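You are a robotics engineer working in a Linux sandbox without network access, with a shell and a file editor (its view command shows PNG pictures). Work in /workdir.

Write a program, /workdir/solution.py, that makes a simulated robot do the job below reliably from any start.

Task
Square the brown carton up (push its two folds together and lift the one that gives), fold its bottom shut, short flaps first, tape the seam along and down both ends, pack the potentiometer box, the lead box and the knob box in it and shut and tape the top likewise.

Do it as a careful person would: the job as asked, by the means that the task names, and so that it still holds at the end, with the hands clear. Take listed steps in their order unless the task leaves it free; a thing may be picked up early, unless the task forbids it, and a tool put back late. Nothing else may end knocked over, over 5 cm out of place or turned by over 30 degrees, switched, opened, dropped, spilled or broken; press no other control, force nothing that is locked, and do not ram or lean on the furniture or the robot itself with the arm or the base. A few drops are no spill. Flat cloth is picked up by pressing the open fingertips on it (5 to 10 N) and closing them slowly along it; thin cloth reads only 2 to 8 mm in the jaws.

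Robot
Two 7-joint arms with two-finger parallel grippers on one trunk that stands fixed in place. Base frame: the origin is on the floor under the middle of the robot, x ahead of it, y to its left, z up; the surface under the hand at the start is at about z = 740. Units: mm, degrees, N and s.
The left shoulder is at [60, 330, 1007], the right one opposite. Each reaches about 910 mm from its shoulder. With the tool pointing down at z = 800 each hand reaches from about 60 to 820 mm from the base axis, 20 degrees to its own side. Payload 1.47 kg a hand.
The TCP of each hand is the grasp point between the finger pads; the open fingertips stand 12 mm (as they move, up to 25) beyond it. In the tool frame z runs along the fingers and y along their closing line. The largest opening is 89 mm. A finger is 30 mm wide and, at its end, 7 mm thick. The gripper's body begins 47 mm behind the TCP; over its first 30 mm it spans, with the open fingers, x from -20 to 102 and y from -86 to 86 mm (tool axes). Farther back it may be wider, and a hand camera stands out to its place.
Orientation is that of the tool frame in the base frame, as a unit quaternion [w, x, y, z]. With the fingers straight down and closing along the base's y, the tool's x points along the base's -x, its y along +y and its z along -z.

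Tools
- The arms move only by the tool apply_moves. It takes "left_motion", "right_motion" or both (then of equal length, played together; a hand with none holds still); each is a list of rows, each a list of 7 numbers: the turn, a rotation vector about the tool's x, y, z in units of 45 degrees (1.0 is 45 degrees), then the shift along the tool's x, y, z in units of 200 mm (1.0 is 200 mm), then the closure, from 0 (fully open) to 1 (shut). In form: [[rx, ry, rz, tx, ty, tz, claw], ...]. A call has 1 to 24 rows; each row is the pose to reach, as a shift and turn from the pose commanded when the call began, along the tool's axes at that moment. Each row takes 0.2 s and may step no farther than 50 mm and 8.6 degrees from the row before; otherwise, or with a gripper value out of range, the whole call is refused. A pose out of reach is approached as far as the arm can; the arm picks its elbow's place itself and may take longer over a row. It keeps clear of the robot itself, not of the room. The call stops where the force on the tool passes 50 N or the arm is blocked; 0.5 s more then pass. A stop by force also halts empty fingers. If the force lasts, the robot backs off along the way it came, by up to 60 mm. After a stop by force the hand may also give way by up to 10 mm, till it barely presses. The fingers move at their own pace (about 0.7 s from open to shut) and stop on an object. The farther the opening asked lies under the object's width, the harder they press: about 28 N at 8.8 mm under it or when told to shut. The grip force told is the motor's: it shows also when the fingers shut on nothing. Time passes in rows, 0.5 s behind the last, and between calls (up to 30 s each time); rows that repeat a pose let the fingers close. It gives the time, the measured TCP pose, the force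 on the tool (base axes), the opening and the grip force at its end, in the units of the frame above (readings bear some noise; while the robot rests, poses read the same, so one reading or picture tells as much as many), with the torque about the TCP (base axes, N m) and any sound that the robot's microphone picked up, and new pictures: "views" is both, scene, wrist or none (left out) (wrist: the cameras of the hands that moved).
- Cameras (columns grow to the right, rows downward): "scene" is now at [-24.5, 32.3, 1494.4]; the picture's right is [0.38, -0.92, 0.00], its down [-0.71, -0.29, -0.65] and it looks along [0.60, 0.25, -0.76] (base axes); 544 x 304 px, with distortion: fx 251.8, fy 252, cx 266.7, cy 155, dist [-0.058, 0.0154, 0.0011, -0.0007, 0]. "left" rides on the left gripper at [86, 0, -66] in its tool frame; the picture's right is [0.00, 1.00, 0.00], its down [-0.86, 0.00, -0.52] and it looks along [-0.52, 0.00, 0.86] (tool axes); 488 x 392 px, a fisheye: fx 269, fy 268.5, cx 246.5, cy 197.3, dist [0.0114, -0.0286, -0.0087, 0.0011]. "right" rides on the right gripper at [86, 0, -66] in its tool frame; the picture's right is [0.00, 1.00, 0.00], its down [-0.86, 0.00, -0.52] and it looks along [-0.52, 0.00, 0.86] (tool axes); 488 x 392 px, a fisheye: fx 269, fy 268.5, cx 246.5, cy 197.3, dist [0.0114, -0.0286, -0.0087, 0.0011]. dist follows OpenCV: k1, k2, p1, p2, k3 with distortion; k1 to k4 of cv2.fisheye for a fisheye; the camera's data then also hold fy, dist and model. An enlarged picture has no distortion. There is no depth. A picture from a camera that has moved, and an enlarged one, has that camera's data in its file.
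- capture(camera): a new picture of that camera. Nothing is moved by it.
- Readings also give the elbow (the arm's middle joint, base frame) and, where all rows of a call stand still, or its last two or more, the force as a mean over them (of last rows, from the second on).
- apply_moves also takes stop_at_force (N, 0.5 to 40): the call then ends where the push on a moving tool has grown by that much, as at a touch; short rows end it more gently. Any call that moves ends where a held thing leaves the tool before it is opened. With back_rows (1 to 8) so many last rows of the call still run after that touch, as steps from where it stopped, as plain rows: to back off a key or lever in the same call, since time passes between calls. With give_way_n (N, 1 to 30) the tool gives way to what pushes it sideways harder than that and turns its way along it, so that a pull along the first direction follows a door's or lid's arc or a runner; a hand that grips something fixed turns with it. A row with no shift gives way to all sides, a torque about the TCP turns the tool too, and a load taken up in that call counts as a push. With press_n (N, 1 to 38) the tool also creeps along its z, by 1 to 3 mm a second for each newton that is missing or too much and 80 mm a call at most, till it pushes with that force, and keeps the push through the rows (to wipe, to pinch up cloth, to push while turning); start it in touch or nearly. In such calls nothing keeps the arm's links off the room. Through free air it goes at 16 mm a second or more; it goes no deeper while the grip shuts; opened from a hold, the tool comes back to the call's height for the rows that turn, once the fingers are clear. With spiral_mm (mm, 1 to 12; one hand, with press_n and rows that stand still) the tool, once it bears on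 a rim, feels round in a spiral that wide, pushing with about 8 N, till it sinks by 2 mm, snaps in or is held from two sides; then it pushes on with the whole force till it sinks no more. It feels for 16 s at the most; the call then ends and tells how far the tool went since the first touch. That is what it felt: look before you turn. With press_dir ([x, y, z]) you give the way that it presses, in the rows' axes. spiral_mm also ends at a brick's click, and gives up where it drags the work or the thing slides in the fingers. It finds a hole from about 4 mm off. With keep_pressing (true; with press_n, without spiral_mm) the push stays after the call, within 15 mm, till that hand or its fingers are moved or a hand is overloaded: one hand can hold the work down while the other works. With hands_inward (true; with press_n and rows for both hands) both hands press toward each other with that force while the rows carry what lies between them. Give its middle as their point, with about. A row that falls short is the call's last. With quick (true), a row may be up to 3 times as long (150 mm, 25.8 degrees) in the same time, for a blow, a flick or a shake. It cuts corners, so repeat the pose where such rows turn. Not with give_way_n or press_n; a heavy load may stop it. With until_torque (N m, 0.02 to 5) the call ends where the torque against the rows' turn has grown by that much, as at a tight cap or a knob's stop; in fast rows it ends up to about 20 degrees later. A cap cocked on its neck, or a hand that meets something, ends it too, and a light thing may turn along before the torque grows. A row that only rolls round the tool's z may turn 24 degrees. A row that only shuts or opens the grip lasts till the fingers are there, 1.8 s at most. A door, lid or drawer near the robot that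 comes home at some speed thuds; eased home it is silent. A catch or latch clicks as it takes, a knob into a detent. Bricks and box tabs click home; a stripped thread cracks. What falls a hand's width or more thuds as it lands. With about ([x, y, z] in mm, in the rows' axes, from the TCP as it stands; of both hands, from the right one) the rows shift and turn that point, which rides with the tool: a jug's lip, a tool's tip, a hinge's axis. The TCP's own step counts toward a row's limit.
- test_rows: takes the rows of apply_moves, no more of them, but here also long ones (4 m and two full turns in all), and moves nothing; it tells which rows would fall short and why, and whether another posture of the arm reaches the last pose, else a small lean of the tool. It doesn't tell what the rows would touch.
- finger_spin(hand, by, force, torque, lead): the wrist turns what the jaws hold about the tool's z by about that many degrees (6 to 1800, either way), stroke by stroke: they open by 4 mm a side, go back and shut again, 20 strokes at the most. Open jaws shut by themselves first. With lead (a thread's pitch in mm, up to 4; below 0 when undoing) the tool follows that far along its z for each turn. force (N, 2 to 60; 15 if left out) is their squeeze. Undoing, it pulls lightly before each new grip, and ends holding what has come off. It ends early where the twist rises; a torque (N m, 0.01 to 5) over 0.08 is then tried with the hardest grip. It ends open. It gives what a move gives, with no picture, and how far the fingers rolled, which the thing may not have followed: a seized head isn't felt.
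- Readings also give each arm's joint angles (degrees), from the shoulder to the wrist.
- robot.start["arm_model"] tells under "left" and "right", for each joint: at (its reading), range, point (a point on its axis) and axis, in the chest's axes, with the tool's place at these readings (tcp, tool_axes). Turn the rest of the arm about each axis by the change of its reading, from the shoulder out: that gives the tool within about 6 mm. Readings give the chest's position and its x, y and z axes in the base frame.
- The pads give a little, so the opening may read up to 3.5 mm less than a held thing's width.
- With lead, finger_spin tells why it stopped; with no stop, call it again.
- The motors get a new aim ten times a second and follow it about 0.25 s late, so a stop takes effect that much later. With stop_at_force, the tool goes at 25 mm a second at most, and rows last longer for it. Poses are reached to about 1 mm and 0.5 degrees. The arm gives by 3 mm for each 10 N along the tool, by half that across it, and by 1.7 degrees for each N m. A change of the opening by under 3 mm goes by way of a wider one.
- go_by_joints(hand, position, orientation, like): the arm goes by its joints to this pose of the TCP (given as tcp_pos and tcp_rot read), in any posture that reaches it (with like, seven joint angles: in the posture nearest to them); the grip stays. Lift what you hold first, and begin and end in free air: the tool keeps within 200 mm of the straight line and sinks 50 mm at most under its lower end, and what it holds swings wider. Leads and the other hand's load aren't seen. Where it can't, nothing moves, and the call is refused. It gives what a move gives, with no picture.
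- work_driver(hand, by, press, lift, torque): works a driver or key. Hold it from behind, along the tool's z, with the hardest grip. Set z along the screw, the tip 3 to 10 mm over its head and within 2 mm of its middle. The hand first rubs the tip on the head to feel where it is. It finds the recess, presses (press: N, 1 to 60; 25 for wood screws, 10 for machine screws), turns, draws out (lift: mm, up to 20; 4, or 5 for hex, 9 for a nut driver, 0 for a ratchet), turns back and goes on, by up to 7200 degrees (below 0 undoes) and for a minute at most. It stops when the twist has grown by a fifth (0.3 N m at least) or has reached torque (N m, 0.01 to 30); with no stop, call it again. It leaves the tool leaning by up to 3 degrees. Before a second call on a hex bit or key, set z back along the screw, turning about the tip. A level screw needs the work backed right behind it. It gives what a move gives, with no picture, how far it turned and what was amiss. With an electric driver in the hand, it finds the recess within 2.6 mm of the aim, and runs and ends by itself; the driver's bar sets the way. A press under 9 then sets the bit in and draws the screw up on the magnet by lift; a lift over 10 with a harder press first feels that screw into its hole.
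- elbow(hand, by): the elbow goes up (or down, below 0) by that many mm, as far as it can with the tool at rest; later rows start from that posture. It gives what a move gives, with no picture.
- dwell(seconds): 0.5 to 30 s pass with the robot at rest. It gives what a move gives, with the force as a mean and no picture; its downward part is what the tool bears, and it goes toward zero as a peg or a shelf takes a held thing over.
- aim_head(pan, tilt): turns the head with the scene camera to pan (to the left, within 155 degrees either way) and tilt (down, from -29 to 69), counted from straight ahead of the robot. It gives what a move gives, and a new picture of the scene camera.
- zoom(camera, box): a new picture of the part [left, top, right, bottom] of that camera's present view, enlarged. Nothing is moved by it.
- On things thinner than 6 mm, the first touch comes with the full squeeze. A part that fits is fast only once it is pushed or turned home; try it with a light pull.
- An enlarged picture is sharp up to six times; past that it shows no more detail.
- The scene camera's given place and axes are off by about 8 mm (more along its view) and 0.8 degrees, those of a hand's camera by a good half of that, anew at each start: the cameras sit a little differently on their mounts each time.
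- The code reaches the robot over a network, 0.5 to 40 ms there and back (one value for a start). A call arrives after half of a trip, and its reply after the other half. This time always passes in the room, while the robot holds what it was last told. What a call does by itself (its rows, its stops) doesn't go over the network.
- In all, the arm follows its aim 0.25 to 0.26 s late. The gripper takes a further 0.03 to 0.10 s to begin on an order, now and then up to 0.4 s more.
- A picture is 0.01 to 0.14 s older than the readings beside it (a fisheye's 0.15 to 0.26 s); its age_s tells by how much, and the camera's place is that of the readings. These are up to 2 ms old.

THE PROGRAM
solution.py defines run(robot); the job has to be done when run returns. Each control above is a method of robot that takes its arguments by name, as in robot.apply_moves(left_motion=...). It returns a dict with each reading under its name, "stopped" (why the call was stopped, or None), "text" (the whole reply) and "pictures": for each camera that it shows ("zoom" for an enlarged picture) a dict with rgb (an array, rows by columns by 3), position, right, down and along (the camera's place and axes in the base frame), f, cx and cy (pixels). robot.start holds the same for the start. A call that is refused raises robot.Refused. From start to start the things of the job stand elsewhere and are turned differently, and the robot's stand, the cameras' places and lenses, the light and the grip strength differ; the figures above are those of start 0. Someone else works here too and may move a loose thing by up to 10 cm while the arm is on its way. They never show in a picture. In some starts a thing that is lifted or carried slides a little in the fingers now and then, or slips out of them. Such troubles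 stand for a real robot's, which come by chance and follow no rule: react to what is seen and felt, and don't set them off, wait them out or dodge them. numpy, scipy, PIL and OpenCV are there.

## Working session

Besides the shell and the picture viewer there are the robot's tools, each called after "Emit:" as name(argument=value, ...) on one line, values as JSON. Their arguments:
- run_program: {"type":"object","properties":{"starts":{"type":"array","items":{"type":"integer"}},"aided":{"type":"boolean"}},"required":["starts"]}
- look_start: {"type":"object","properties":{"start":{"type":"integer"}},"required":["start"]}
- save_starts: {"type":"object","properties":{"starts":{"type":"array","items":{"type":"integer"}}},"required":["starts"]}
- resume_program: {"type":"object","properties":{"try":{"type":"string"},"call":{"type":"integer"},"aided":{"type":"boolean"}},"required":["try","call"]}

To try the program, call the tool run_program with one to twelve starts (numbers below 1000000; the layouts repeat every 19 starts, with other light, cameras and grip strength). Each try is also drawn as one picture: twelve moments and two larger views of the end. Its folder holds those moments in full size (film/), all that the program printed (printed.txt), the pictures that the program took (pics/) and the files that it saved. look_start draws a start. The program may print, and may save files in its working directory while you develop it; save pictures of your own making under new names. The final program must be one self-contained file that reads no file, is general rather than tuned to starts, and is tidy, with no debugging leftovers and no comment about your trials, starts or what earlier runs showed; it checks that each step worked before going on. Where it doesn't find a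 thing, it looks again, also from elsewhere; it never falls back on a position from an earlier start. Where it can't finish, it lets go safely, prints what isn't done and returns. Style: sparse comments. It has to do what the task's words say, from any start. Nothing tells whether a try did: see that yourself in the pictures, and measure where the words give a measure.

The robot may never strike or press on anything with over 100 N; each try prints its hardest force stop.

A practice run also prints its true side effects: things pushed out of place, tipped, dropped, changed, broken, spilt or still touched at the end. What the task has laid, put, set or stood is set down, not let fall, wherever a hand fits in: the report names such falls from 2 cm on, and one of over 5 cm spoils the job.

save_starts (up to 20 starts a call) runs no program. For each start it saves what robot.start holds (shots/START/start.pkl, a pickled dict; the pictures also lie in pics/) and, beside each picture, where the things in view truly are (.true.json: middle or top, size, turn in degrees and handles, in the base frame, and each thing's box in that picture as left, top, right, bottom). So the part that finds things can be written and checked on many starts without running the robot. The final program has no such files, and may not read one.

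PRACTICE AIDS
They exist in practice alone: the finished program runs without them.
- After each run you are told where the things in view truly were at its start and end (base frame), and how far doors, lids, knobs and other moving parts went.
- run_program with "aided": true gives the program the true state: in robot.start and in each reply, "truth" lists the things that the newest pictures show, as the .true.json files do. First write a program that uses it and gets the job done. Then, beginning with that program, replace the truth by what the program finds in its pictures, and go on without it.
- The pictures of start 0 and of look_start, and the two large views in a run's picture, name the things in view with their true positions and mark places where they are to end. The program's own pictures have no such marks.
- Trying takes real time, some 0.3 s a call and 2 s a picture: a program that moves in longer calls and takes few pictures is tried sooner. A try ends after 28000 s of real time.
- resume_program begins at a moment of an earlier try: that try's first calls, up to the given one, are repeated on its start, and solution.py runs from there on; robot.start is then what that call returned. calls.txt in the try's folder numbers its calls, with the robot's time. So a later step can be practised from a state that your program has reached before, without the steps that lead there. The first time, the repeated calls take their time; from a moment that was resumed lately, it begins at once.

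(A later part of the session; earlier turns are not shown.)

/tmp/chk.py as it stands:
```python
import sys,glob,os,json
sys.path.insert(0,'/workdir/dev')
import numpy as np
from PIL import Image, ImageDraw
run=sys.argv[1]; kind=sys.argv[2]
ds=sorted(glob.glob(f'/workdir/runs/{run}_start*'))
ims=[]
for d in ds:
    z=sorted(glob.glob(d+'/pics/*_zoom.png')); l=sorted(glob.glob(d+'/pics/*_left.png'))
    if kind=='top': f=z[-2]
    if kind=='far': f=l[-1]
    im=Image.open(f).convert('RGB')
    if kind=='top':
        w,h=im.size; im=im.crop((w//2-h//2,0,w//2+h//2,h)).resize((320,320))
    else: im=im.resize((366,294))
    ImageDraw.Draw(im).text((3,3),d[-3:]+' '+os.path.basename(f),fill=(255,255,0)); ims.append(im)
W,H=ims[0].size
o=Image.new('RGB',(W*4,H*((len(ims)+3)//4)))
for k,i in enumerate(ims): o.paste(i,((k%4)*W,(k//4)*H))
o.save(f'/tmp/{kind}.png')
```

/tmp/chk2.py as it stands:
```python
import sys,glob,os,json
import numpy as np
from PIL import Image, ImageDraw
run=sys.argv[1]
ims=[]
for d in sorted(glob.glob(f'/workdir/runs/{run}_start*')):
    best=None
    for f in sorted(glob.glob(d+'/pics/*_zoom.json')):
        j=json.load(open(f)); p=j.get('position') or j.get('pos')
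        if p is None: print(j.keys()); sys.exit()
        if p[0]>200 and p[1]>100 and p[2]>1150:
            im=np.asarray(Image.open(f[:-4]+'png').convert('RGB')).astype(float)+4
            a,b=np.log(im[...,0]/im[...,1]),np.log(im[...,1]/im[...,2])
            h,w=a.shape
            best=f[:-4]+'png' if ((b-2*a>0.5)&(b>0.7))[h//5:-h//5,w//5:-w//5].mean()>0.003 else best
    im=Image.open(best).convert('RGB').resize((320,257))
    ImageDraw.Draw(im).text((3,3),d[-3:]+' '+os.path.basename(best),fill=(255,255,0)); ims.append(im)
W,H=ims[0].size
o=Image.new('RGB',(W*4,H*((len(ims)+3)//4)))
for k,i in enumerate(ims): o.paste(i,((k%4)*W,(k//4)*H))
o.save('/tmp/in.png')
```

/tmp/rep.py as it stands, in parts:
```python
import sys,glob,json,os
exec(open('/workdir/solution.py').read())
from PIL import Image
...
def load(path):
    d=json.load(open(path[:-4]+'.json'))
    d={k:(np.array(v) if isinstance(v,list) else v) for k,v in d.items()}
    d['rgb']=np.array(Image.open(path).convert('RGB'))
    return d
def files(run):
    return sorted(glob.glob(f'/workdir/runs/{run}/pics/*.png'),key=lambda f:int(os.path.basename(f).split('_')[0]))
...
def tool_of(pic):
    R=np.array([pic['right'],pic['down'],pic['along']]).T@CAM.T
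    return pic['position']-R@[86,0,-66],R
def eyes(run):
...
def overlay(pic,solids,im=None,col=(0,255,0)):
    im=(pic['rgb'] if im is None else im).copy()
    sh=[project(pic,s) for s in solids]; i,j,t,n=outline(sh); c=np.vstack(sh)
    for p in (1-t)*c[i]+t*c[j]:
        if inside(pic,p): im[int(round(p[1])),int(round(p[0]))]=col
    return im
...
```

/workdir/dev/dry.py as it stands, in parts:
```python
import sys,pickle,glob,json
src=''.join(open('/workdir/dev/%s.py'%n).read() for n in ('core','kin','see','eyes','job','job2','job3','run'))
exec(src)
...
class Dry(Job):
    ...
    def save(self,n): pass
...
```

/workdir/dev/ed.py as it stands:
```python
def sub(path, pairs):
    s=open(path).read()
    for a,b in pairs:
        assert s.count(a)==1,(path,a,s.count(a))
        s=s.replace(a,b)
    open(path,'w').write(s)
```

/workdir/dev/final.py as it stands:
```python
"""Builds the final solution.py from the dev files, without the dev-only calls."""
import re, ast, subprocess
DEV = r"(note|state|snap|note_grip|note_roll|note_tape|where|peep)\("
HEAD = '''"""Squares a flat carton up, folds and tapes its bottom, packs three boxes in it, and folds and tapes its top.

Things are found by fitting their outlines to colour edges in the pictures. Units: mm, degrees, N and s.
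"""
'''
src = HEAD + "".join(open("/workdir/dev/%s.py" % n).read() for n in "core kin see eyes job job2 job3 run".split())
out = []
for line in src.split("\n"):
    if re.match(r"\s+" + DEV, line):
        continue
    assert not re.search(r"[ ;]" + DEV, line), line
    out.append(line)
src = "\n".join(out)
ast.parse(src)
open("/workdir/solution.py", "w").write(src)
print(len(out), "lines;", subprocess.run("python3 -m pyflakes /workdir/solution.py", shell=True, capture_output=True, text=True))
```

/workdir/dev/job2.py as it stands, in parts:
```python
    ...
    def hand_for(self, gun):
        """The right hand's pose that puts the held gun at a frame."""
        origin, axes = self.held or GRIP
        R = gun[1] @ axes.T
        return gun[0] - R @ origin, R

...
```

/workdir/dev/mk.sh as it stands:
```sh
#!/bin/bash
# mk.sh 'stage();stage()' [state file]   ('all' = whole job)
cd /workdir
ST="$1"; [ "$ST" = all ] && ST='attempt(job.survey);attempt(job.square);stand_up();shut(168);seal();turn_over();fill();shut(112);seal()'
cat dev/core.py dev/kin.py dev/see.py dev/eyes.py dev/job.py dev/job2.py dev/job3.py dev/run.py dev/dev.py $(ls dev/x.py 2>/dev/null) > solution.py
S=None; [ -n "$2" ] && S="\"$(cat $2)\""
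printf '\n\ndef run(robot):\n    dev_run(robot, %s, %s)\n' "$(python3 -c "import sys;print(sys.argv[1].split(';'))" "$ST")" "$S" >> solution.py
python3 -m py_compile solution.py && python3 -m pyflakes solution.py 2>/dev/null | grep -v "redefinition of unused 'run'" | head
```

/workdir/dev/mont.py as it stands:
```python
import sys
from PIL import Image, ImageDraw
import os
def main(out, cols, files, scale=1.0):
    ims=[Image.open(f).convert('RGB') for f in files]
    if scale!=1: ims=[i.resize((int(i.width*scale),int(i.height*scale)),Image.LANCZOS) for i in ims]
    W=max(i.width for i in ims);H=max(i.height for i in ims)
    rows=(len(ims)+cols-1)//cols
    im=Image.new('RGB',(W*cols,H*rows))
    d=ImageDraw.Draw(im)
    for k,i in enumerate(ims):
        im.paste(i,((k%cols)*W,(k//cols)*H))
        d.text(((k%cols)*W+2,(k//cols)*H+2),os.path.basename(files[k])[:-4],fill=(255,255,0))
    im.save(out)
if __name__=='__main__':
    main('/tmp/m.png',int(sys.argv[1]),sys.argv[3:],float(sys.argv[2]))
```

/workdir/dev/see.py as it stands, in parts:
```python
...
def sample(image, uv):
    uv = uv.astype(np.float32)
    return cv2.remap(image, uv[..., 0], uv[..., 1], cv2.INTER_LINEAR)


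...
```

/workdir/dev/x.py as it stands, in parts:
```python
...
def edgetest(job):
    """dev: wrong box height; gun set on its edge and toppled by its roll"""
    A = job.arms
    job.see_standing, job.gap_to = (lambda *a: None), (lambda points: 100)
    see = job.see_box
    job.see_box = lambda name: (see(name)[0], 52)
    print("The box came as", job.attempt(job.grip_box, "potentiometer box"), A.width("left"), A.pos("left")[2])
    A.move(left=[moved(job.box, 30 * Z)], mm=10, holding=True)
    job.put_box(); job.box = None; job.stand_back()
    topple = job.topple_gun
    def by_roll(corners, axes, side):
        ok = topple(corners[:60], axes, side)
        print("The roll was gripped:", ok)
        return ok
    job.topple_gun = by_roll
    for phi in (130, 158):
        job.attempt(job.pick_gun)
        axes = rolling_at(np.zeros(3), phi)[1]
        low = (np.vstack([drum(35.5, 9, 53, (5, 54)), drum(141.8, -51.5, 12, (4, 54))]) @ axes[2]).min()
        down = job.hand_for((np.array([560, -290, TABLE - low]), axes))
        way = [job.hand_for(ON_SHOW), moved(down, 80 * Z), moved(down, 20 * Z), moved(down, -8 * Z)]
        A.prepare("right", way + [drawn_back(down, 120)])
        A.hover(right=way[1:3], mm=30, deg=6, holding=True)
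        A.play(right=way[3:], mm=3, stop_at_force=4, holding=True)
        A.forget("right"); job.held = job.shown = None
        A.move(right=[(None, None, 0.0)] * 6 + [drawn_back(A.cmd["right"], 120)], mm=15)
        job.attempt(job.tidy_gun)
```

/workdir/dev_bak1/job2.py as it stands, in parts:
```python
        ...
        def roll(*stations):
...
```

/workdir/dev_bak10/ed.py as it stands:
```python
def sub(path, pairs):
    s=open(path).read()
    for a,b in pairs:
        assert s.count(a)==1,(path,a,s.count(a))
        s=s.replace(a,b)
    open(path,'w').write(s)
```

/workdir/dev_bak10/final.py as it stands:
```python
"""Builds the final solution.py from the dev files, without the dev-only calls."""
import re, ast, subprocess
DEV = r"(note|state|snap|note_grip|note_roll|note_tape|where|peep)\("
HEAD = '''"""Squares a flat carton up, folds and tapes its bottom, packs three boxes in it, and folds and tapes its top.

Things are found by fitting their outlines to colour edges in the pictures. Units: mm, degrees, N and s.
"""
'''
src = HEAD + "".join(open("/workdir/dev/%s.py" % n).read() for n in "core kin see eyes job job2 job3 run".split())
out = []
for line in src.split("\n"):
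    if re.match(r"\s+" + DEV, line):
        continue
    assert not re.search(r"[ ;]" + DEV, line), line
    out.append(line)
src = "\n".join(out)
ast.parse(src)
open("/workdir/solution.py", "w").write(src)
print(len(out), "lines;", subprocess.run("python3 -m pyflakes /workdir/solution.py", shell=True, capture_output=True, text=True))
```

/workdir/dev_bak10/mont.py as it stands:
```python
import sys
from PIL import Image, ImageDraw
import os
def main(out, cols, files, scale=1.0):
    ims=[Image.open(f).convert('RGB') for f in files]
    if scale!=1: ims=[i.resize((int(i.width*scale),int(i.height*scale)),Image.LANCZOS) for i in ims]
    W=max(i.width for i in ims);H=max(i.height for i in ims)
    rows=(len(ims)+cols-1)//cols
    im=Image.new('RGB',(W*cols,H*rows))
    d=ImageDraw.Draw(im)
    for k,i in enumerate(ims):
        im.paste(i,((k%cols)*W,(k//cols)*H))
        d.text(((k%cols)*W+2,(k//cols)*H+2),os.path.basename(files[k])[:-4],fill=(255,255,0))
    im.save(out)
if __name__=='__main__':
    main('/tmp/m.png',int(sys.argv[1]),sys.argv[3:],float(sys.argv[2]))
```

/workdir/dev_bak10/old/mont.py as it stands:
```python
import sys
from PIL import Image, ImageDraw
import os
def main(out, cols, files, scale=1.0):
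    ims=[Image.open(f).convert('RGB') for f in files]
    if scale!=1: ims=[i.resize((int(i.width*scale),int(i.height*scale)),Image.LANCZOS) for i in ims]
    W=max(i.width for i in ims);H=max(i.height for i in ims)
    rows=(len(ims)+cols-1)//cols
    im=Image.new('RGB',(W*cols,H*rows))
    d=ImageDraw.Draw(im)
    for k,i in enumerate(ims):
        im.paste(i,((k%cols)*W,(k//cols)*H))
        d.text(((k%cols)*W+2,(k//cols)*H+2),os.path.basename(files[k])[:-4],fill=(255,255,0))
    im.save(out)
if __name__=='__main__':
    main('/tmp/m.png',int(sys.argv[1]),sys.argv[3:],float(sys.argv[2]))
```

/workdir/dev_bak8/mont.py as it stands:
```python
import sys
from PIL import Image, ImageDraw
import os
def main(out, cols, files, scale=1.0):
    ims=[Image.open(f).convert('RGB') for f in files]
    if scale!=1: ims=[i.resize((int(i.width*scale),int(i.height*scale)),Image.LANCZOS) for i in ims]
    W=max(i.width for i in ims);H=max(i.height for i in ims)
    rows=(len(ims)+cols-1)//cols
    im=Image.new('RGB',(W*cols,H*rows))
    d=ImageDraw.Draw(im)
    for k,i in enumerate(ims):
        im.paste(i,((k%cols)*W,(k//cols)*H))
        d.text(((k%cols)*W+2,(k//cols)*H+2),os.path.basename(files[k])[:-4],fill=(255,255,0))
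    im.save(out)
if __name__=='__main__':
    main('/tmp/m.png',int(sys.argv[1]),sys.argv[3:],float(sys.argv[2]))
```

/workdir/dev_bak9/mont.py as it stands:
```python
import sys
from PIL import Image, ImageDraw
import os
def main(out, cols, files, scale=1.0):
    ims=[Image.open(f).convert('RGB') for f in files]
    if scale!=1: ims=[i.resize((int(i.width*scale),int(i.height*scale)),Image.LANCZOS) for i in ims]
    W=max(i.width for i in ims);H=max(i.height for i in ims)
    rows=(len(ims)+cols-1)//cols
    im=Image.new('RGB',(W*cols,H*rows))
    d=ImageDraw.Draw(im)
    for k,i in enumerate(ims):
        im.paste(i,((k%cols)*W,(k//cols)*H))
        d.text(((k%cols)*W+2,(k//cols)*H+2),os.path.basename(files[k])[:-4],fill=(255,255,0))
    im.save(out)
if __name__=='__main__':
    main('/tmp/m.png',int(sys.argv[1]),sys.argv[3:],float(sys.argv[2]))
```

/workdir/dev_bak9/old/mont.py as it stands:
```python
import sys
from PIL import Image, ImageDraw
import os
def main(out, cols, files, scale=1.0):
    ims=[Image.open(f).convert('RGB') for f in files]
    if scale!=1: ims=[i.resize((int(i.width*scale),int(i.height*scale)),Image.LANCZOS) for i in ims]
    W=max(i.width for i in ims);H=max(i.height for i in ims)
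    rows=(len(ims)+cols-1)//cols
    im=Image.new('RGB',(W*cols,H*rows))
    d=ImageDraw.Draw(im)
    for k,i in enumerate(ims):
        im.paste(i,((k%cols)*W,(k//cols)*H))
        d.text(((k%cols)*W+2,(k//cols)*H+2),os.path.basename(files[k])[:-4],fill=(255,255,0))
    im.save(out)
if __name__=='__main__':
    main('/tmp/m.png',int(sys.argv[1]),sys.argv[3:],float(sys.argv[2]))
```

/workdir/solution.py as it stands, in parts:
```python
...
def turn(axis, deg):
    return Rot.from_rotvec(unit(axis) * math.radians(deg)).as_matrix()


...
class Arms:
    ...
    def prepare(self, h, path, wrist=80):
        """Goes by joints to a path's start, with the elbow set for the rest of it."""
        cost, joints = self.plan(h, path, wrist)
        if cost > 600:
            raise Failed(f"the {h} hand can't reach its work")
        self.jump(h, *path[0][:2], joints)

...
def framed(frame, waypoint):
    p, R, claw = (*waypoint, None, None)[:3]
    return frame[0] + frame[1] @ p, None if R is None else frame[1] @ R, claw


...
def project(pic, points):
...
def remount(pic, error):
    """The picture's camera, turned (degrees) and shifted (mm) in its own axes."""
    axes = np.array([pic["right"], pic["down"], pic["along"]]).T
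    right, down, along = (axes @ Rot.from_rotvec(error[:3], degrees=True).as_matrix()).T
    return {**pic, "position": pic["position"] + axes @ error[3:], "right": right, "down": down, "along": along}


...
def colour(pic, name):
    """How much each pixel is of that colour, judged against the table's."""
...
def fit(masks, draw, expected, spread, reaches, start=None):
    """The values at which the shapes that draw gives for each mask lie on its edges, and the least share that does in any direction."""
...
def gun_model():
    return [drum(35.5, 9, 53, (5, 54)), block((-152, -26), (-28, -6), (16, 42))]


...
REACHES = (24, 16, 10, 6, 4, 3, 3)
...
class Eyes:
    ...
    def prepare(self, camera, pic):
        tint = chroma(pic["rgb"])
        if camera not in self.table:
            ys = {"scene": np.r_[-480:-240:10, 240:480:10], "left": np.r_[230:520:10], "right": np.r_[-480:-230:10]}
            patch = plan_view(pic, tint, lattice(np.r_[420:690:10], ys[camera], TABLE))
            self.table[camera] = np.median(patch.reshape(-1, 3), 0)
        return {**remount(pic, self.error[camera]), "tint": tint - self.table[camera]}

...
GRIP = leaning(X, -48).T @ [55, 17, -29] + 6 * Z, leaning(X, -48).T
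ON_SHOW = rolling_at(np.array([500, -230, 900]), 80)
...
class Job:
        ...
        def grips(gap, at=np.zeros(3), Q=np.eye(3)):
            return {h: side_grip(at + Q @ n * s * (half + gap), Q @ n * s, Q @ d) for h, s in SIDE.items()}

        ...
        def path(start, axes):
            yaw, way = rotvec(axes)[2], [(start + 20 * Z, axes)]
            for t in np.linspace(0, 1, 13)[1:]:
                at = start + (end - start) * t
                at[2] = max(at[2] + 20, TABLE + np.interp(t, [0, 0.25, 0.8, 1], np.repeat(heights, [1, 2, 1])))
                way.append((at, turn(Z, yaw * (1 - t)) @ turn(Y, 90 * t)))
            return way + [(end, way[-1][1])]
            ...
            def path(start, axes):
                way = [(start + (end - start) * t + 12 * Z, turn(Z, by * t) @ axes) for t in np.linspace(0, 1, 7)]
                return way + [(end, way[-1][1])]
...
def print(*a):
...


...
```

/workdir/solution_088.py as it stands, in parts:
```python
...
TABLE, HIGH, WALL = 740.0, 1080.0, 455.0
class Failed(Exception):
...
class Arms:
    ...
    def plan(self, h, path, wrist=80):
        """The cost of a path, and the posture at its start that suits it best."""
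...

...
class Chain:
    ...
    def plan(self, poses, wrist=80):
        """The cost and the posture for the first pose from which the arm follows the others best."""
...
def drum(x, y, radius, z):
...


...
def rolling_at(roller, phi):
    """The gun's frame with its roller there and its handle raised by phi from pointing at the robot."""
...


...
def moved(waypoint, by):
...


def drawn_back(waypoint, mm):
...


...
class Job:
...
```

View /tmp/m.png

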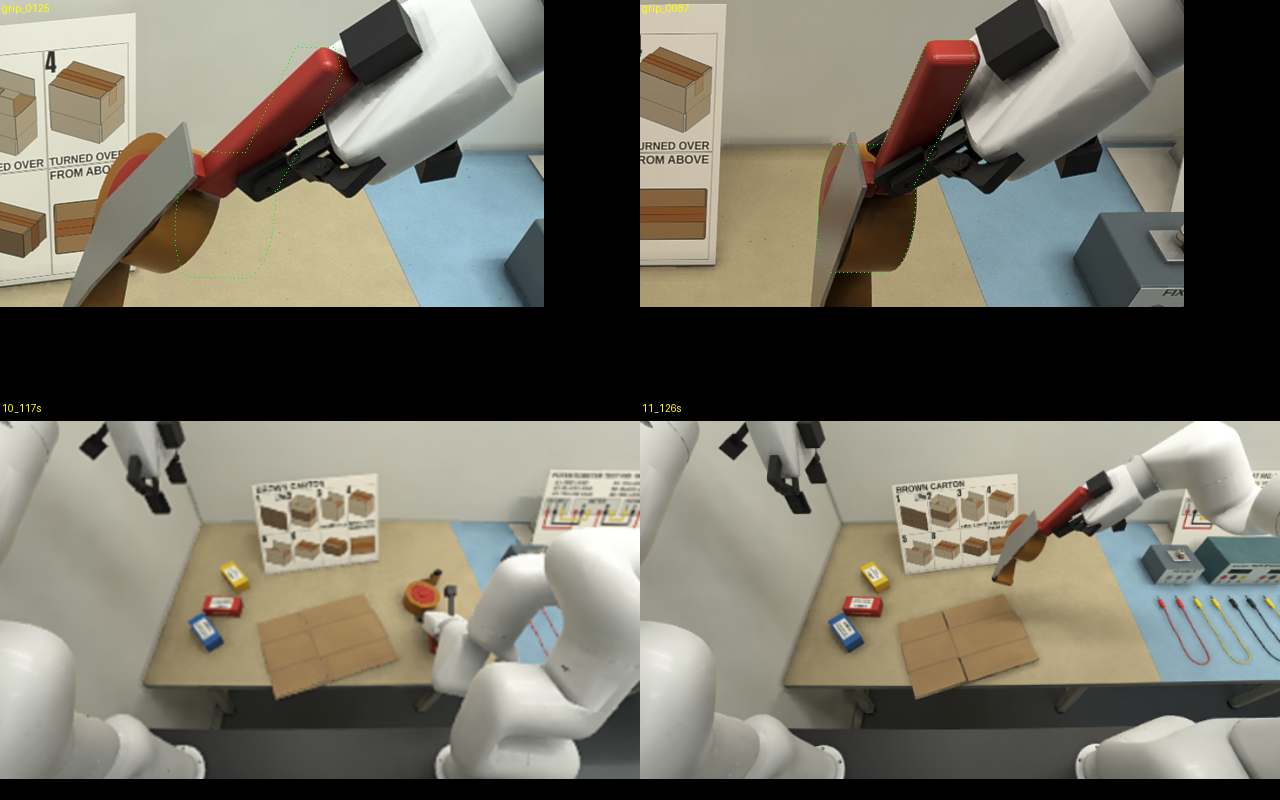

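```bash
cd /workdir; cat > /tmp/r5.py <<'EOF'
exec(open('/tmp/rep.py').read().replace('/workdir/solution.py','/workdir/solution_088.py'))
from multiprocessing import Pool
Rh=ON_SHOW[1]@GRIP[1].T; ph=ON_SHOW[0]-Rh@GRIP[0]
def held(v): return turn(Y, v[2]) @ GRIP[0] + GRIP[1] @ [v[0], 0, v[1]], turn(Y, v[2]) @ GRIP[1]
def solids(v):
    origin, axes = framed((ph,Rh), held(v))[:2]
    return [s @ axes.T + origin for s in gun_model()]
def one(run):
    out=[]
    try: E=eyes(run)
    except Exception as e: return []
    for g in files(run):
        if 'zoom' not in g: continue
        j=json.load(open(g[:-4]+'.json'))
        if j['position'][2]<1400: continue
        j={k:(np.array(v) if isinstance(v,list) else v) for k,v in j.items()}
        P=np.vstack(solids([0,0,0])); uv=project(remount(j,E.error['scene']),np.vstack([P+40*d for d in (X,Y,-X,-Y)]))
        if np.abs((uv.min(0)+uv.max(0))/2-[272,152]).max()>12 or abs((np.ptp(uv,axis=0)/[544,304]).max()-1)>0.06: continue
        pic=E.prepare('scene',load(g)); m=[colour(pic,'gun')]; draw=lambda v: [[project(pic,s) for s in solids(v)]]
        r=[fit(m,draw,[0,0,a],[10,3,4],REACHES) for a in (0,15,30,-15,-30)]
        out.append(f'{run} {os.path.basename(g)} '+' '.join('%.0f %.0f %.0f %.2f'%(*v,s) for v,s in r))
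    return out
runs=[os.path.basename(d) for p in sys.argv[1:] for d in sorted(glob.glob(f'/workdir/runs/{p}_start*'))]
with Pool(2) as p:
    for o in p.imap(one,runs):
        if o: print('\n'.join(o),flush=True)
EOF
export OMP_NUM_THREADS=1 OPENBLAS_NUM_THREADS=1; time python3 /tmp/r5.py 090 088 084 077 075 071 070 > /tmp/grips.txt; python3 - <<'EOF'
import numpy as np
rows=[l.split() for l in open('/tmp/grips.txt')]
a=np.array([[float(v) for v in r[2:]] for r in rows]).reshape(-1,5,4)
print(len(a),'share0 pct',np.percentile(a[:,0,3],[0,2,5,25,50,100]),'slide',np.percentile(a[:,0,0],[0,5,50,95,100]),'angle',np.percentile(a[:,0,2],[0,5,50,95,100]))
for r,x in zip(rows,a):
    if x[0,3]<0.22 or abs(x[x[:,3].argmax(),2])>7 or x[0,0]>9: print(r[0],r[1],' | '.join('%d %d %d %.2f'%tuple(v) for v in x))
EOF
```

```text
107 share0 pct [0.11   0.2112 0.233  0.28   0.3    0.37  ] slide [-5.   0.   4.  11.4 17. ] angle [-7. -5. -2.  0.  0.]
090_start8 097_zoom.png 2 0 -2 0.11 | -2 1 14 0.00 | 1 0 30 0.00 | 3 -2 -9 0.09 | -40 -7 -26 0.02
088_start427 504_zoom.png 13 -5 0 0.28 | 7 1 14 0.15 | -2 0 29 0.00 | 13 -4 -1 0.36 | 1 0 -30 0.00
088_start431 224_zoom.png 4 -4 -3 0.21 | 3 0 14 0.12 | -1 0 29 0.00 | 4 -5 -3 0.20 | -3 -1 -30 0.00
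088_start431 487_zoom.png 5 -1 -3 0.20 | 7 1 16 0.10 | -3 0 30 0.02 | 4 -2 -4 0.21 | -3 -1 -30 0.00
088_start433 188_zoom.png 10 1 -4 0.32 | -2 1 16 0.10 | -1 0 31 0.00 | 9 1 -4 0.32 | -1 0 -30 0.00
084_start5015 192_zoom.png 17 -5 -5 0.31 | 5 0 13 0.13 | -1 0 30 0.01 | 17 -5 -6 0.45 | 17 -4 -6 0.44
077_start417 222_zoom.png 5 -6 -7 0.33 | -5 -1 14 0.09 | -1 0 30 0.00 | 5 -5 -8 0.38 | 5 -5 -8 0.41
075_start400 191_zoom.png 12 -4 -6 0.30 | 0 0 14 0.09 | -2 0 29 0.01 | 12 -4 -6 0.32 | 12 -7 -26 0.02
075_start408 208_zoom.png 13 4 -1 0.24 | 1 1 18 0.03 | 0 0 30 0.00 | 13 2 -5 0.28 | -8 -1 -28 0.00
075_start408 499_zoom.png 14 7 -1 0.25 | -2 1 19 0.03 | 0 0 30 0.00 | 13 -1 -10 0.19 | -6 -1 -29 0.00
075_start409 498_zoom.png 14 -1 -3 0.33 | 2 1 15 0.12 | -2 0 30 0.02 | 14 -1 -3 0.34 | -1 0 -30 0.00
071_start315 190_zoom.png 10 2 -6 0.27 | -3 0 17 0.08 | -1 0 30 0.00 | 10 2 -6 0.28 | 6 -3 -28 0.02
071_start315 530_zoom.png 10 0 -4 0.29 | 1 1 17 0.10 | -3 0 30 0.03 | 10 0 -4 0.29 | 6 -1 -31 0.01
070_start305 496_zoom.png 10 4 -3 0.28 | -3 1 19 0.06 | -1 0 31 0.00 | 10 4 -3 0.30 | -1 0 -30 0.00
real	0m26.680s
user	0m48.129s
sys	0m0.878s
```

```bash
cd /workdir && python3 - <<'EOF'
s=open('/tmp/r5.py').read()
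s=s.replace(">12 or","> 22 or").replace(">0.06",">0.1")
a=s.index("        r=[fit("); b=s.index("    return out\nruns")
s=s[:a]+'''        v,sh=fit(m,draw,[0,0,0],[10,3,4],REACHES); roll=solids(v)[0]
        cover=sample(m[0],project(pic,(roll+roll.mean(0))/2)[None]).mean()
        out.append(f'{run} {os.path.basename(g)} %.0f %.0f %.0f %.2f %.2f'%(*v,sh,cover))
'''+s[b:]
open('/tmp/r6.py','w').write(s)
EOF
export OMP_NUM_THREADS=1 OPENBLAS_NUM_THREADS=1; python3 /tmp/r6.py 090 088 084 077 075 071 070 066 > /tmp/grips.txt; wc -l /tmp/grips.txt; echo by cover; sort -k7 -n /tmp/grips.txt | head -12; echo by share; sort -k6 -n /tmp/grips.txt | head -8; echo by slide; sort -k3 -n /tmp/grips.txt | tail -6; grep -n "def check_grip" -A20 dev/job2.py; grep -n "def put_gun" -A14 dev/job2.py
```

```text
162 /tmp/grips.txt
by cover
090_start8 097_zoom.png 2 0 -2 0.11 0.25
088_start427 210_zoom.png 8 -8 -1 0.31 0.27
070_start309 187_zoom.png -4 5 -1 0.26 0.28
071_start312 192_zoom.png 8 6 -1 0.25 0.28
075_start411 461_zoom.png -4 -0 1 0.30 0.28
084_start5074 596_zoom.png -0 1 -1 0.26 0.28
075_start407 463_zoom.png 2 -4 0 0.33 0.29
088_start424 189_zoom.png -5 3 0 0.26 0.29
075_start408 208_zoom.png 13 4 -1 0.24 0.30
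077_start412 188_zoom.png 3 10 -0 0.21 0.30
077_start419 190_zoom.png 3 1 -1 0.27 0.30
088_start427 504_zoom.png 13 -5 -0 0.28 0.30
by share
084_start5074 254_zoom.png -13 -0 -1 0.10 0.60
090_start8 097_zoom.png 2 0 -2 0.11 0.25
077_start412 455_zoom.png 9 8 -5 0.15 0.33
088_start431 487_zoom.png 5 -1 -3 0.20 0.42
066_start207 415_zoom.png 0 -0 -1 0.21 0.38
077_start412 188_zoom.png 3 10 -0 0.21 0.30
084_start5068 502_zoom.png 0 3 -3 0.21 0.38
088_start431 224_zoom.png 4 -4 -3 0.21 0.41
by slide
075_start400 191_zoom.png 12 -4 -6 0.30 0.40
075_start408 208_zoom.png 13 4 -1 0.24 0.30
088_start427 504_zoom.png 13 -5 -0 0.28 0.30
075_start408 499_zoom.png 14 7 -1 0.25 0.34
075_start409 498_zoom.png 14 -1 -3 0.33 0.47
084_start5015 192_zoom.png 17 -5 -5 0.31 0.44
273:    def check_grip(self):
274-        """Measures how the gun has slid and turned between the pads."""
275-        A, E = self.arms, self.eyes
276-
277-        def held(v):
278-            return turn(Y, v[2]) @ GRIP[0] + GRIP[1] @ [v[0], 0, v[1]], turn(Y, v[2]) @ GRIP[1]
279-
280-        def solids(v):
281-            origin, axes = framed(A.pose("right"), held(v))[:2]
282-            return [s @ axes.T + origin for s in gun_model()]
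283-        pic = E.close_up(solids([0, 0, 0]), 40)
284-        values, share = fit([colour(pic, "gun")], lambda v: [[project(pic, s) for s in solids(v)]], np.zeros(3), [10, 3, 4], REACHES)
285-        note_grip(self, pic, solids(values), values, share, held(values))
286-        if share > 0.15:
287-            # the plate hides the root of the handle, which draws the fit towards the nose
288-            self.held = held(values - [3.4, 0, 0])
289-
290-    def put_gun(self):
291-        A = self.arms
292-        _, _, (p, R), *way = self.gun_way(self.gun)
293-        if self.shown is not None:
290:    def put_gun(self):
291-        A = self.arms
292-        _, _, (p, R), *way = self.gun_way(self.gun)
293-        if self.shown is not None:
294-            A.move(right=way[-1:], mm=30, deg=6, holding=True)
295-            A.jump("right", *way[-1], self.shown)
296-            A.move(right=GUN_WAY[::-1], mm=30, deg=6, holding=True)
297-        A.hover(right=way[1::-1], mm=30, deg=6, holding=True)
298-        A.play(right=[(p + 8 * Z, R), (p - 10 * Z, R)], mm=3, stop_at_force=4, holding=True)
299-        state(self, "gun down %.1f" % (A.pos("right") - p)[2])
300-        self.release_gun()
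301-
302-    def release_gun(self):
303-        A = self.arms
304-        self.held = self.shown = None
```

```bash
cd /workdir && python3 - <<'EOF'
s=open('/tmp/r6.py').read()
s=s.replace("cover=sample(m[0],project(pic,(roll+roll.mean(0))/2)[None]).mean()",
"""o,ax=framed((ph,Rh),held(v))[:2]
        cover=sample(colour(pic,'red'),project(pic,np.linspace([-70,-28,29],[-35,-28,29],12)@ax.T+o)[None]).mean()
        if sh<0.16: Image.fromarray(overlay(pic,solids(v)+[np.linspace([-70,-28,29],[-35,-28.5,30],3)@ax.T+o+[[0,0,0],[0,1,0],[0,0,0]]])).save(f'/tmp/low_{run}.png')""")
open('/tmp/r7.py','w').write(s)
EOF
export OMP_NUM_THREADS=1 OPENBLAS_NUM_THREADS=1; rm -f /tmp/low_*; python3 /tmp/r7.py 090 088 084 077 075 071 070 066 > /tmp/grips.txt; sort -k7 -n /tmp/grips.txt | head -8; awk '$6<0.2' /tmp/grips.txt; python3 dev/mont.py 3 0.9 /tmp/low_*.png
```

```text
066_start200 192_zoom.png 6 -5 -1 0.32 0.00
066_start200 547_zoom.png 7 -6 -1 0.35 0.00
066_start201 188_zoom.png 4 4 -1 0.26 0.00
066_start201 436_zoom.png 9 8 -2 0.28 0.00
066_start202 191_zoom.png 4 -0 -1 0.29 0.00
066_start202 439_zoom.png 1 1 -1 0.28 0.00
066_start203 438_zoom.png -1 6 -1 0.24 0.00
066_start204 208_zoom.png 6 -6 -1 0.30 0.00
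090_start8 097_zoom.png 2 0 -2 0.11 0.00
084_start5074 254_zoom.png -13 -0 -1 0.10 0.00
077_start412 455_zoom.png 9 8 -5 0.15 0.00
```

View /tmp/m.png

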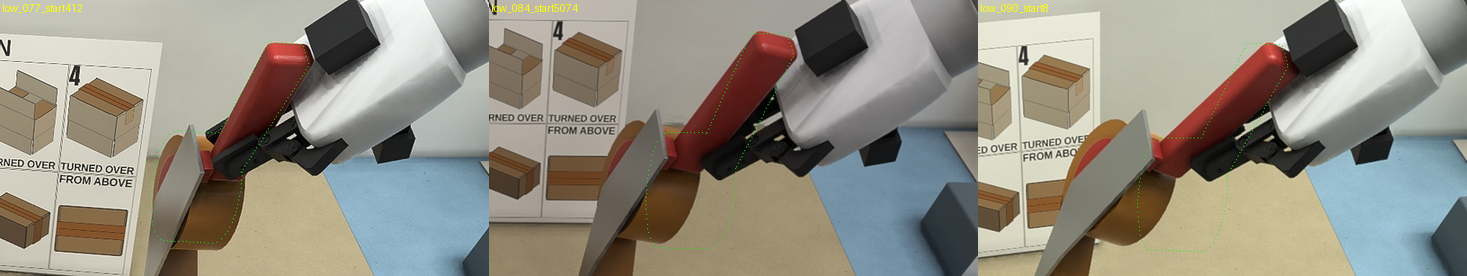

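```bash
cd /workdir && grep -n "tries=6" dev/job*.py && python3 - <<'EOF'
import sys; sys.path.insert(0,'/workdir/dev')
from ed import sub
sub('/workdir/dev/job2.py',[('''        if share > 0.15:
            # the plate hides the root of the handle, which draws the fit towards the nose
            self.held = held(values - [3.4, 0, 0])
''','''        if share < 0.16:
            raise Failed("the tape gun has swung in the fingers")
        # the plate hides the root of the handle, which draws the fit towards the nose
        self.held = held(values - [3.4, 0, 0])
'''),('tries=6','tries=8')])
sub('/workdir/dev/x.py',[('''        axes = rolling_at(np.zeros(3), phi)[1]
        low = (np.vstack([drum(35.5, 9, 53, (5, 54)), drum(141.8, -51.5, 12, (4, 54))]) @ axes[2]).min()
        down = job.hand_for((np.array([560, -290, TABLE - low]), axes))
        way = [job.hand_for(ON_SHOW), moved(down, 80 * Z), moved(down, 20 * Z), moved(down, -8 * Z)]
        A.prepare("right", way + [drawn_back(down, 120)])
''','''        opts = []
        for yaw in (0, -30, -60, -90):
            axes = turn(Z, yaw) @ rolling_at(np.zeros(3), phi)[1]
            low = (np.vstack([drum(35.5, 9, 53, (5, 54)), drum(141.8, -51.5, 12, (4, 54))]) @ axes[2]).min()
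            down = job.hand_for((np.array([590, -270, TABLE - low]), axes))
            way = [job.hand_for(ON_SHOW), moved(down, 80 * Z), moved(down, 20 * Z), moved(down, -8 * Z)]
            opts.append((A.plan("right", way + [drawn_back(down, 120)])[0], yaw, way, down))
        print("set-up costs", [(round(o[0]), o[1]) for o in opts])
        _, _, way, down = min(opts, key=lambda o: o[0])
        A.prepare("right", way + [drawn_back(down, 120)])
''')])
EOF
dev/mk.sh 'attempt(job.survey);edgetest(job)'; cat > /tmp/r8.py <<'EOF'
import pickle
exec(open('/workdir/solution_088.py').read())
st=pickle.load(open('/workdir/shots/5034/start.pkl','rb'))
class R: start=st
job=Job(R); A=job.arms
for phi in (130,145,158):
    out=[]
    for yaw in (0,-30,-60,-90):
        axes = turn(Z, yaw) @ rolling_at(np.zeros(3), phi)[1]
        low = (np.vstack([drum(35.5, 9, 53, (5, 54)), drum(141.8, -51.5, 12, (4, 54))]) @ axes[2]).min()
        down = job.hand_for((np.array([590, -270, TABLE - low]), axes))
        way = [job.hand_for(ON_SHOW), moved(down, 80 * Z), moved(down, 20 * Z), moved(down, -8 * Z)]
        out.append((yaw,round(min(A.plan("right", way + [drawn_back(down, 120)])[0],9999))))
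    print(phi,out)
EOF
python3 /tmp/r8.py
```

```text
dev/job2.py:393:            self.attempt(self.tape, tries=6)
130 [(0, 1628), (-30, 10), (-60, 3), (-90, 5)]
145 [(0, 2771), (-30, 39), (-60, 3), (-90, 6)]
158 [(0, 3570), (-30, 921), (-60, 9), (-90, 5)]
```

Emit:
run_program(starts=[8,2], aided=true)

```text
start 8: the program ran to its end; ended at 340 s after 173 calls; force stops 0; side effects: none; picture: runs/091_start8/film.png
truly, at the start (base frame, mm): brown carton middle [392.0, 52.0, 742.0], turned -72.0 degrees; potentiometer box middle [388.0, 383.0, 760.0], turned 42.0 degrees; brown carton inside top [349.0, 38.0, 818.0], turned -72.0 degrees; lead box middle [534.0, 306.0, 760.0], turned -93.0 degrees; knob box middle [662.0, 289.0, 760.0], turned -143.0 degrees; brown carton front top flap middle [476.0, 79.0, 742.0], turned to 0.0 degrees (shut 90.0, open 0.0); brown carton left top flap middle [462.0, 111.0, 748.0], turned to 0.0 degrees (shut 90.0, open 0.0); brown carton left wall middle [381.0, 85.0, 748.0], turned to 2.0 degrees (shut 90.0, open 0.0); brown carton back top flap middle [522.0, -63.0, 751.0], turned to 0.0 degrees (shut 90.0, open 0.0); brown carton back wall middle [437.0, -91.0, 751.0], turned to 178.0 degrees (shut 90.0, open 0.0); brown carton left bottom flap middle [300.0, 59.0, 748.0], turned to 0.0 degrees (shut 90.0, open 0.0); brown carton front bottom flap middle [307.0, 25.0, 742.0], turned to 0.0 degrees (shut 90.0, open 0.0); brown carton back bottom flap middle [353.0, -118.0, 751.0], turned to 0.0 degrees (shut 90.0, open 0.0); carton leaflet middle [816.0, -5.0, 873.0], turned -81.0 degrees; red tape gun middle [505.0, -340.0, 769.0], turned -9.0 degrees
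truly, at the end (base frame, mm): potentiometer box middle [389.0, 384.0, 760.0], turned 42.0 degrees; brown carton inside top [327.0, 57.0, 818.0], turned -73.0 degrees; lead box middle [534.0, 306.0, 760.0], turned -93.0 degrees; knob box middle [662.0, 289.0, 760.0], turned -143.0 degrees
truly, parts that move: brown carton front top flap turns from 90 (shut) to 0 (open) degrees: 0 at the start, 0 to 0 on the way, 0 at the end; brown carton left top flap turns from 90 (shut) to 0 (open) degrees: 0 at the start, 0 to 0 on the way, 0 at the end; brown carton left wall turns from 90 (shut) to 0 (open) degrees: 2 at the start, 2 to 2 on the way, 2 at the end; brown carton back top flap turns from 90 (shut) to 0 (open) degrees: 0 at the start, 0 to 0 on the way, 0 at the end; brown carton back wall turns from 90 (shut) to 0 (open) degrees: 178 at the start, 178 to 178 on the way, 178 at the end; brown carton left bottom flap turns from 90 (shut) to 0 (open) degrees: 0 at the start, 0 to 0 on the way, 0 at the end; brown carton front bottom flap turns from 90 (shut) to 0 (open) degrees: 0 at the start, 0 to 0 on the way, 0 at the end; brown carton back bottom flap turns from 90 (shut) to 0 (open) degrees: 0 at the start, 0 to 0 on the way, 0 at the end
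The box came as (40, 90) 51.7 781.5
Trouble: a move was stopped: stopped in row 17 (right hand): the held thing left the tool; the commanded pose is now the measured one
The roll was gripped: True
The roll was gripped: True
FAILED ['File "solution.py", line 1848, in dev_run', 'File "solution.py", line 1841, in save'] AttributeError: Can't get local object 'edgetest.<local

start 2: the program ran to its end; ended at 409 s after 206 calls; force stops 0; side effects: none; picture: runs/091_start2/film.png
truly, at the start (base frame, mm): brown carton middle [488.0, 153.0, 742.0], turned -86.0 degrees; potentiometer box middle [382.0, 337.0, 760.0], turned 104.0 degrees; brown carton inside top [444.0, 150.0, 818.0], turned -86.0 degrees; lead box middle [595.0, 304.0, 760.0], turned -1.0 degrees; knob box middle [603.0, 405.0, 760.0], turned 16.0 degrees; brown carton back bottom flap middle [409.0, -2.0, 751.0], turned to 0.0 degrees (shut 90.0, open 0.0); brown carton back wall middle [498.0, 4.0, 751.0], turned to 178.0 degrees (shut 90.0, open 0.0); brown carton front bottom flap middle [400.0, 147.0, 742.0], turned to 0.0 degrees (shut 90.0, open 0.0); brown carton left bottom flap middle [401.0, 183.0, 748.0], turned to 0.0 degrees (shut 90.0, open 0.0); brown carton left wall middle [486.0, 188.0, 748.0], turned to 2.0 degrees (shut 90.0, open 0.0); brown carton back top flap middle [587.0, 10.0, 751.0], turned to 0.0 degrees (shut 90.0, open 0.0); brown carton front top flap middle [577.0, 159.0, 742.0], turned to 0.0 degrees (shut 90.0, open 0.0); brown carton left top flap middle [571.0, 194.0, 748.0], turned to 0.0 degrees (shut 90.0, open 0.0)
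truly, at the end (base frame, mm): potentiometer box middle [382.0, 338.0, 760.0], turned 104.0 degrees; brown carton inside top [443.0, 155.0, 818.0], turned -122.0 degrees; lead box middle [595.0, 304.0, 760.0], turned -1.0 degrees; knob box middle [603.0, 405.0, 760.0], turned 16.0 degrees
truly, parts that move: brown carton back bottom flap turns from 90 (shut) to 0 (open) degrees: 0 at the start, 0 to 0 on the way, 0 at the end; brown carton back wall turns from 90 (shut) to 0 (open) degrees: 178 at the start, 178 to 178 on the way, 178 at the end; brown carton front bottom flap turns from 90 (shut) to 0 (open) degrees: 0 at the start, 0 to 0 on the way, 0 at the end; brown carton left bottom flap turns from 90 (shut) to 0 (open) degrees: 0 at the start, 0 to 0 on the way, 0 at the end; brown carton left wall turns from 90 (shut) to 0 (open) degrees: 2 at the start, 2 to 2 on the way, 2 at the end; brown carton back top flap turns from 90 (shut) to 0 (open) degrees: 0 at the start, 0 to 0.5 on the way, 0.5 at the end; brown carton front top flap turns from 90 (shut) to 0 (open) degrees: 0 at the start, 0 to 0.1 on the way, 0.1 at the end; brown carton left top flap turns from 90 (shut) to 0 (open) degrees: 0 at the start, 0 to 0 on the way, 0 at the end
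The box came as (40, -90) 52.1 784.1
The roll was gripped: True
Trouble: a move was stopped: stopped in row 16 (right hand): the held thing left the tool; the commanded pose is now the measured one
The roll was gripped: True
FAILED ['File "solution.py", line 1848, in dev_run', 'File "solution.py", line 1841, in save'] AttributeError: Can't get local object 'edgetest.<local
```

```bash
cd /workdir && for s in 8 2; do echo == $s; grep -v "unmoved\|^carton\|reach \|box" runs/091_start$s/log.txt | sed -n '6,60p' | grep "tape gun\|roll\|toppl\|in hand\|Trouble" | cut -c1-150; done; python3 dev/final.py >/dev/null && cp solution.py solution_092.py && rm -rf dev_bak11 && cp -r dev dev_bak11 && python3 /tmp/unused.py | tail -3; diff solution_088.py solution.py
```

```text
== 8
tape gun [506.7, -337.8, -9.3, 0.0, 0.0, 1.0] [0.57]
Trouble: a move was stopped: stopped in row 17 (right hand): the held thing left the tool; the commanded pose is now the measured one
    ('scene', 'right') [(0.69, 0), (0.51, 2), (0.48, 4), (0.43, 1)] tape gun [530.0, -370.0, 0.7, 524.8, -371.5, 2.0, 66.4] [0.40]
tape gun [507.5, -335.7, -9.2, 0.0, 0.0, 1.0] [0.56]
in hand [ 6.2  1.9 -2.6] 0.31 centre err [-5.   0.8  1.3] handle [-98.5 -16.4  29.5]
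    ('scene', 'right') [(0.65, 2), (0.64, 2), (0.55, 4), (0.54, 4), (0.51, 0)] tape gun [615.0, -370.0, 120.7, 615.9, -376.2, 119.8, 63.5] [0.52]
  toppling t=168 l e[0, 0, 0] F[0.1, -0.3, -0.2] w89 r e[1, -2, 2] F[-2.0, 0.8, 3.4] w66
The roll was gripped: True
    ('scene', 'right') [(0.76, 0), (0.57, 2), (0.56, 4), (0.47, 1)] tape gun [710.0, -330.0, 105.7, 710.4, -328.0, 103.4, 75.0] [0.75]
tape gun [500.7, -332.4, -9.3, 0.0, 0.0, 1.0] [0.55]
tape gun [500.8, -332.5, -9.4, 0.0, 0.0, 1.0] [0.57]
in hand [ 4.7  0.6 -2.1] 0.30 centre err [-4.1  0.4  0.6] handle [-97.6 -16.5  30.4]
    ('scene', 'right') [(0.62, 2), (0.59, 2), (0.5, 0), (0.49, 4), (0.38, 1)] tape gun [555.0, -355.0, 80.7, 549.0, -351.1, 83.8, 63.5] [0.64]
  toppling t=289 l e[0, 0, 0] F[0.1, 0.0, 0.3] w89 r e[0, 3, 5] F[0.6, -0.4, 5.1] w66
The roll was gripped: True
    ('scene', 'right') [(0.74, 0), (0.55, 4), (0.55, 2), (0.49, 1), (0.39, 1)] tape gun [645.0, -360.0, 65.7, 639.1, -364.6, 66.7, 66.9] [0.53]
tape gun [507.7, -337.5, -8.8, 0.0, 0.0, 1.0] [0.59]
== 2
tape gun [498.3, -273.0, 10.1, 0.0, 0.0, 1.0] [0.56]
in hand [ 1.2 -1.8 -0.9] 0.27 centre err [-2.6  0.4  1.9] handle [-96.  -16.6  32.5]
    ('scene', 'right') [(0.62, 3), (0.56, 3), (0.54, 2), (0.53, 2), (0.47, 3)] tape gun [565.0, -280.0, 115.1, 562.7, -281.9, 117.3, 38.4] [0.38]
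  toppling t=124 l e[0, 0, 0] F[0.2, 0.0, 0.2] w89 r e[1, 0, 3] F[-1.2, 0.5, 6.6] w66
The roll was gripped: True
    ('scene', 'right') [(0.74, 0), (0.52, 2), (0.48, 4), (0.44, 3), (0.42, 1)] tape gun [665.0, -225.0, 155.1, 665.4, -221.0, 153.9, 58.7] [0.59]
tape gun [500.5, -272.2, 10.2, 0.0, 0.0, 1.0] [0.60]
tape gun [500.6, -272.3, 10.2, 0.0, 0.0, 1.0] [0.62]
Trouble: a move was stopped: stopped in row 16 (right hand): the held thing left the tool; the commanded pose is now the measured one
    ('scene', 'right') [(0.73, 1), (0.48, 1), (0.47, 1), (0.44, 2), (0.42, 2)] tape gun [700.0, -180.0, -64.9, 693.6, -180.1, -66.2, 40.0] [0.23]
    ('scene', 'right') [(0.46, 1)] tape gun [555.0, -270.0, 0.1, 554.3, -270.1, -1.7, 36.5] [0.23]
    ('scene', 'right') [(0.7, 0), (0.48, 2), (0.47, 4), (0.4, 1), (0.39, 1)] tape gun [565.0, -255.0, -4.9, 554.7, -256.7, -5.3, 61.1] [0.35]
tape gun [499.5, -271.1, 10.0, 0.0, 0.0, 1.0] [0.62]
in hand [ 2.7 -1.9 -2. ] 0.24 centre err [-3.6  0.3  2. ] handle [-97.  -16.8  31.8]
    ('scene', 'right') [(0.6, 2), (0.58, 2), (0.49, 0), (0.47, 4), (0.46, 4)] tape gun [550.0, -350.0, 85.1, 546.6, -350.5, 83.9, 53.1] [0.53]
  toppling t=359 l e[0, 0, 0] F[-0.2, 0.0, -0.2] w89 r e[0, 0, 2] F[0.8, -1.0, 3.7] w66
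The roll was gripped: True
    ('scene', 'right') [(0.73, 0), (0.54, 2), (0.53, 4), (0.48, 1)] tape gun [640.0, -365.0, 75.1, 639.5, -362.5, 73.4, 61.0] [0.61]
tape gun [495.5, -272.8, 10.7, 0.0, 0.0, 1.0] [0.60]
unused local likely_places ['score']
528c528
<         self.table, self.whole, self.camera = {}, {}, "scene"
---
>         self.table, self.whole = {}, {}
580c580
<         pic, self.camera = self.close_up(placed(model, guess), 30, camera), camera
---
>         pic = self.close_up(placed(model, guess), 30, camera)
1167a1168
>         misses = 0
1181c1182,1186
<                 self.topple_gun(np.vstack(placed(model, gun)), frame_at(gun)[1], side)
---
>                 # the top of a gun that leans on something is hard to judge, but its roll stands on the table
>                 parts = placed(model, gun)
>                 misses += not self.topple_gun(parts[0] if misses % 2 else np.vstack(parts), frame_at(gun)[1], side)
>                 if misses == 4:
>                     break
1240c1245
<         """Takes a gun that stands on its edge by its top and tips it over, if it can be onto its plate."""
---
>         """Tips a gun that stands on its edge over by the top of these corners, if it can be onto its plate; tells whether the jaws had it."""
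1247a1253
>         gripped = self.arms.width(h) > 15
1250a1257
>         return gripped
1344,1346c1351,1354
<         if share > 0.15:
<             # the plate hides the root of the handle, which draws the fit towards the nose
<             self.held = held(values - [3.4, 0, 0])
---
>         if share < 0.16:
>             raise Failed("the tape gun has swung in the fingers")
>         # the plate hides the root of the handle, which draws the fit towards the nose
>         self.held = held(values - [3.4, 0, 0])
1447c1455
<             self.attempt(self.tape, tries=6)
---
>             self.attempt(self.tape, tries=8)
1504,1509c1512,1516
<         E, hue = self.eyes, BOXES[name]
<         values = E.find(hue, box_model, (500, 300, 0, 46), [5], turns=range(-90, 90, 10), known=False)
<         if values is None:
<             return None
<         height = 40 if values[3] < 46 else 52
<         return E.measure(hue, lambda: box_model(height), values[:3], camera=E.camera)[0], height
---
>         for height in (40, 52):
>             pose = self.eyes.find(BOXES[name], lambda: box_model(height), (500, 300, 0), turns=range(-90, 90, 10), known=False)
>             if pose is not None:
>                 return pose, height
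>         return None
1558,1563c1565,1576
<                 A.move(left=[grip], mm=5, stop_at_force=8)
<                 A.move(left=[(*grip, 1.0)] * 2)
<                 if abs(A.width("left") + height - 91) < 4:
<                     self.box = grip
<                     return height, yaw
<                 A.move(left=[(*grip, closure(80))] * 2)
---
>                 # from some sides a flat box looks like one on its narrow side, but the jaws tell them apart
>                 for tried in (height, 92 - height):
>                     at = moved(grip, (tried - height) * Z)
>                     A.move(left=[at], mm=5, stop_at_force=8)
>                     A.move(left=[(*at, 1.0)] * 2)
>                     felt = 91 - A.width("left")
>                     if abs(felt - tried) < 4:
>                         self.box = at
>                         return tried, yaw
>                     A.move(left=[(*at, closure(80))] * 2)
>                     if abs(felt + tried - 92) > 4:
>                         break
```

```bash
cd /workdir && mkdir -p /tmp/aside && mv runs/088_start5034 /tmp/aside/ && python3 /tmp/chk.py 088 top && python3 /tmp/chk.py 088 far && python3 /tmp/chk2.py 088; mv /tmp/aside/088_start5034 runs/; ls -la /tmp/top.png /tmp/far.png /tmp/in.png
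```

```text
-rw-r--r-- 1 agent agent 1442605 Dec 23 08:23 /tmp/far.png
-rw-r--r-- 1 agent agent 1027787 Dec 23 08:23 /tmp/in.png
-rw-r--r-- 1 agent agent 1225235 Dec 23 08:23 /tmp/top.png
```

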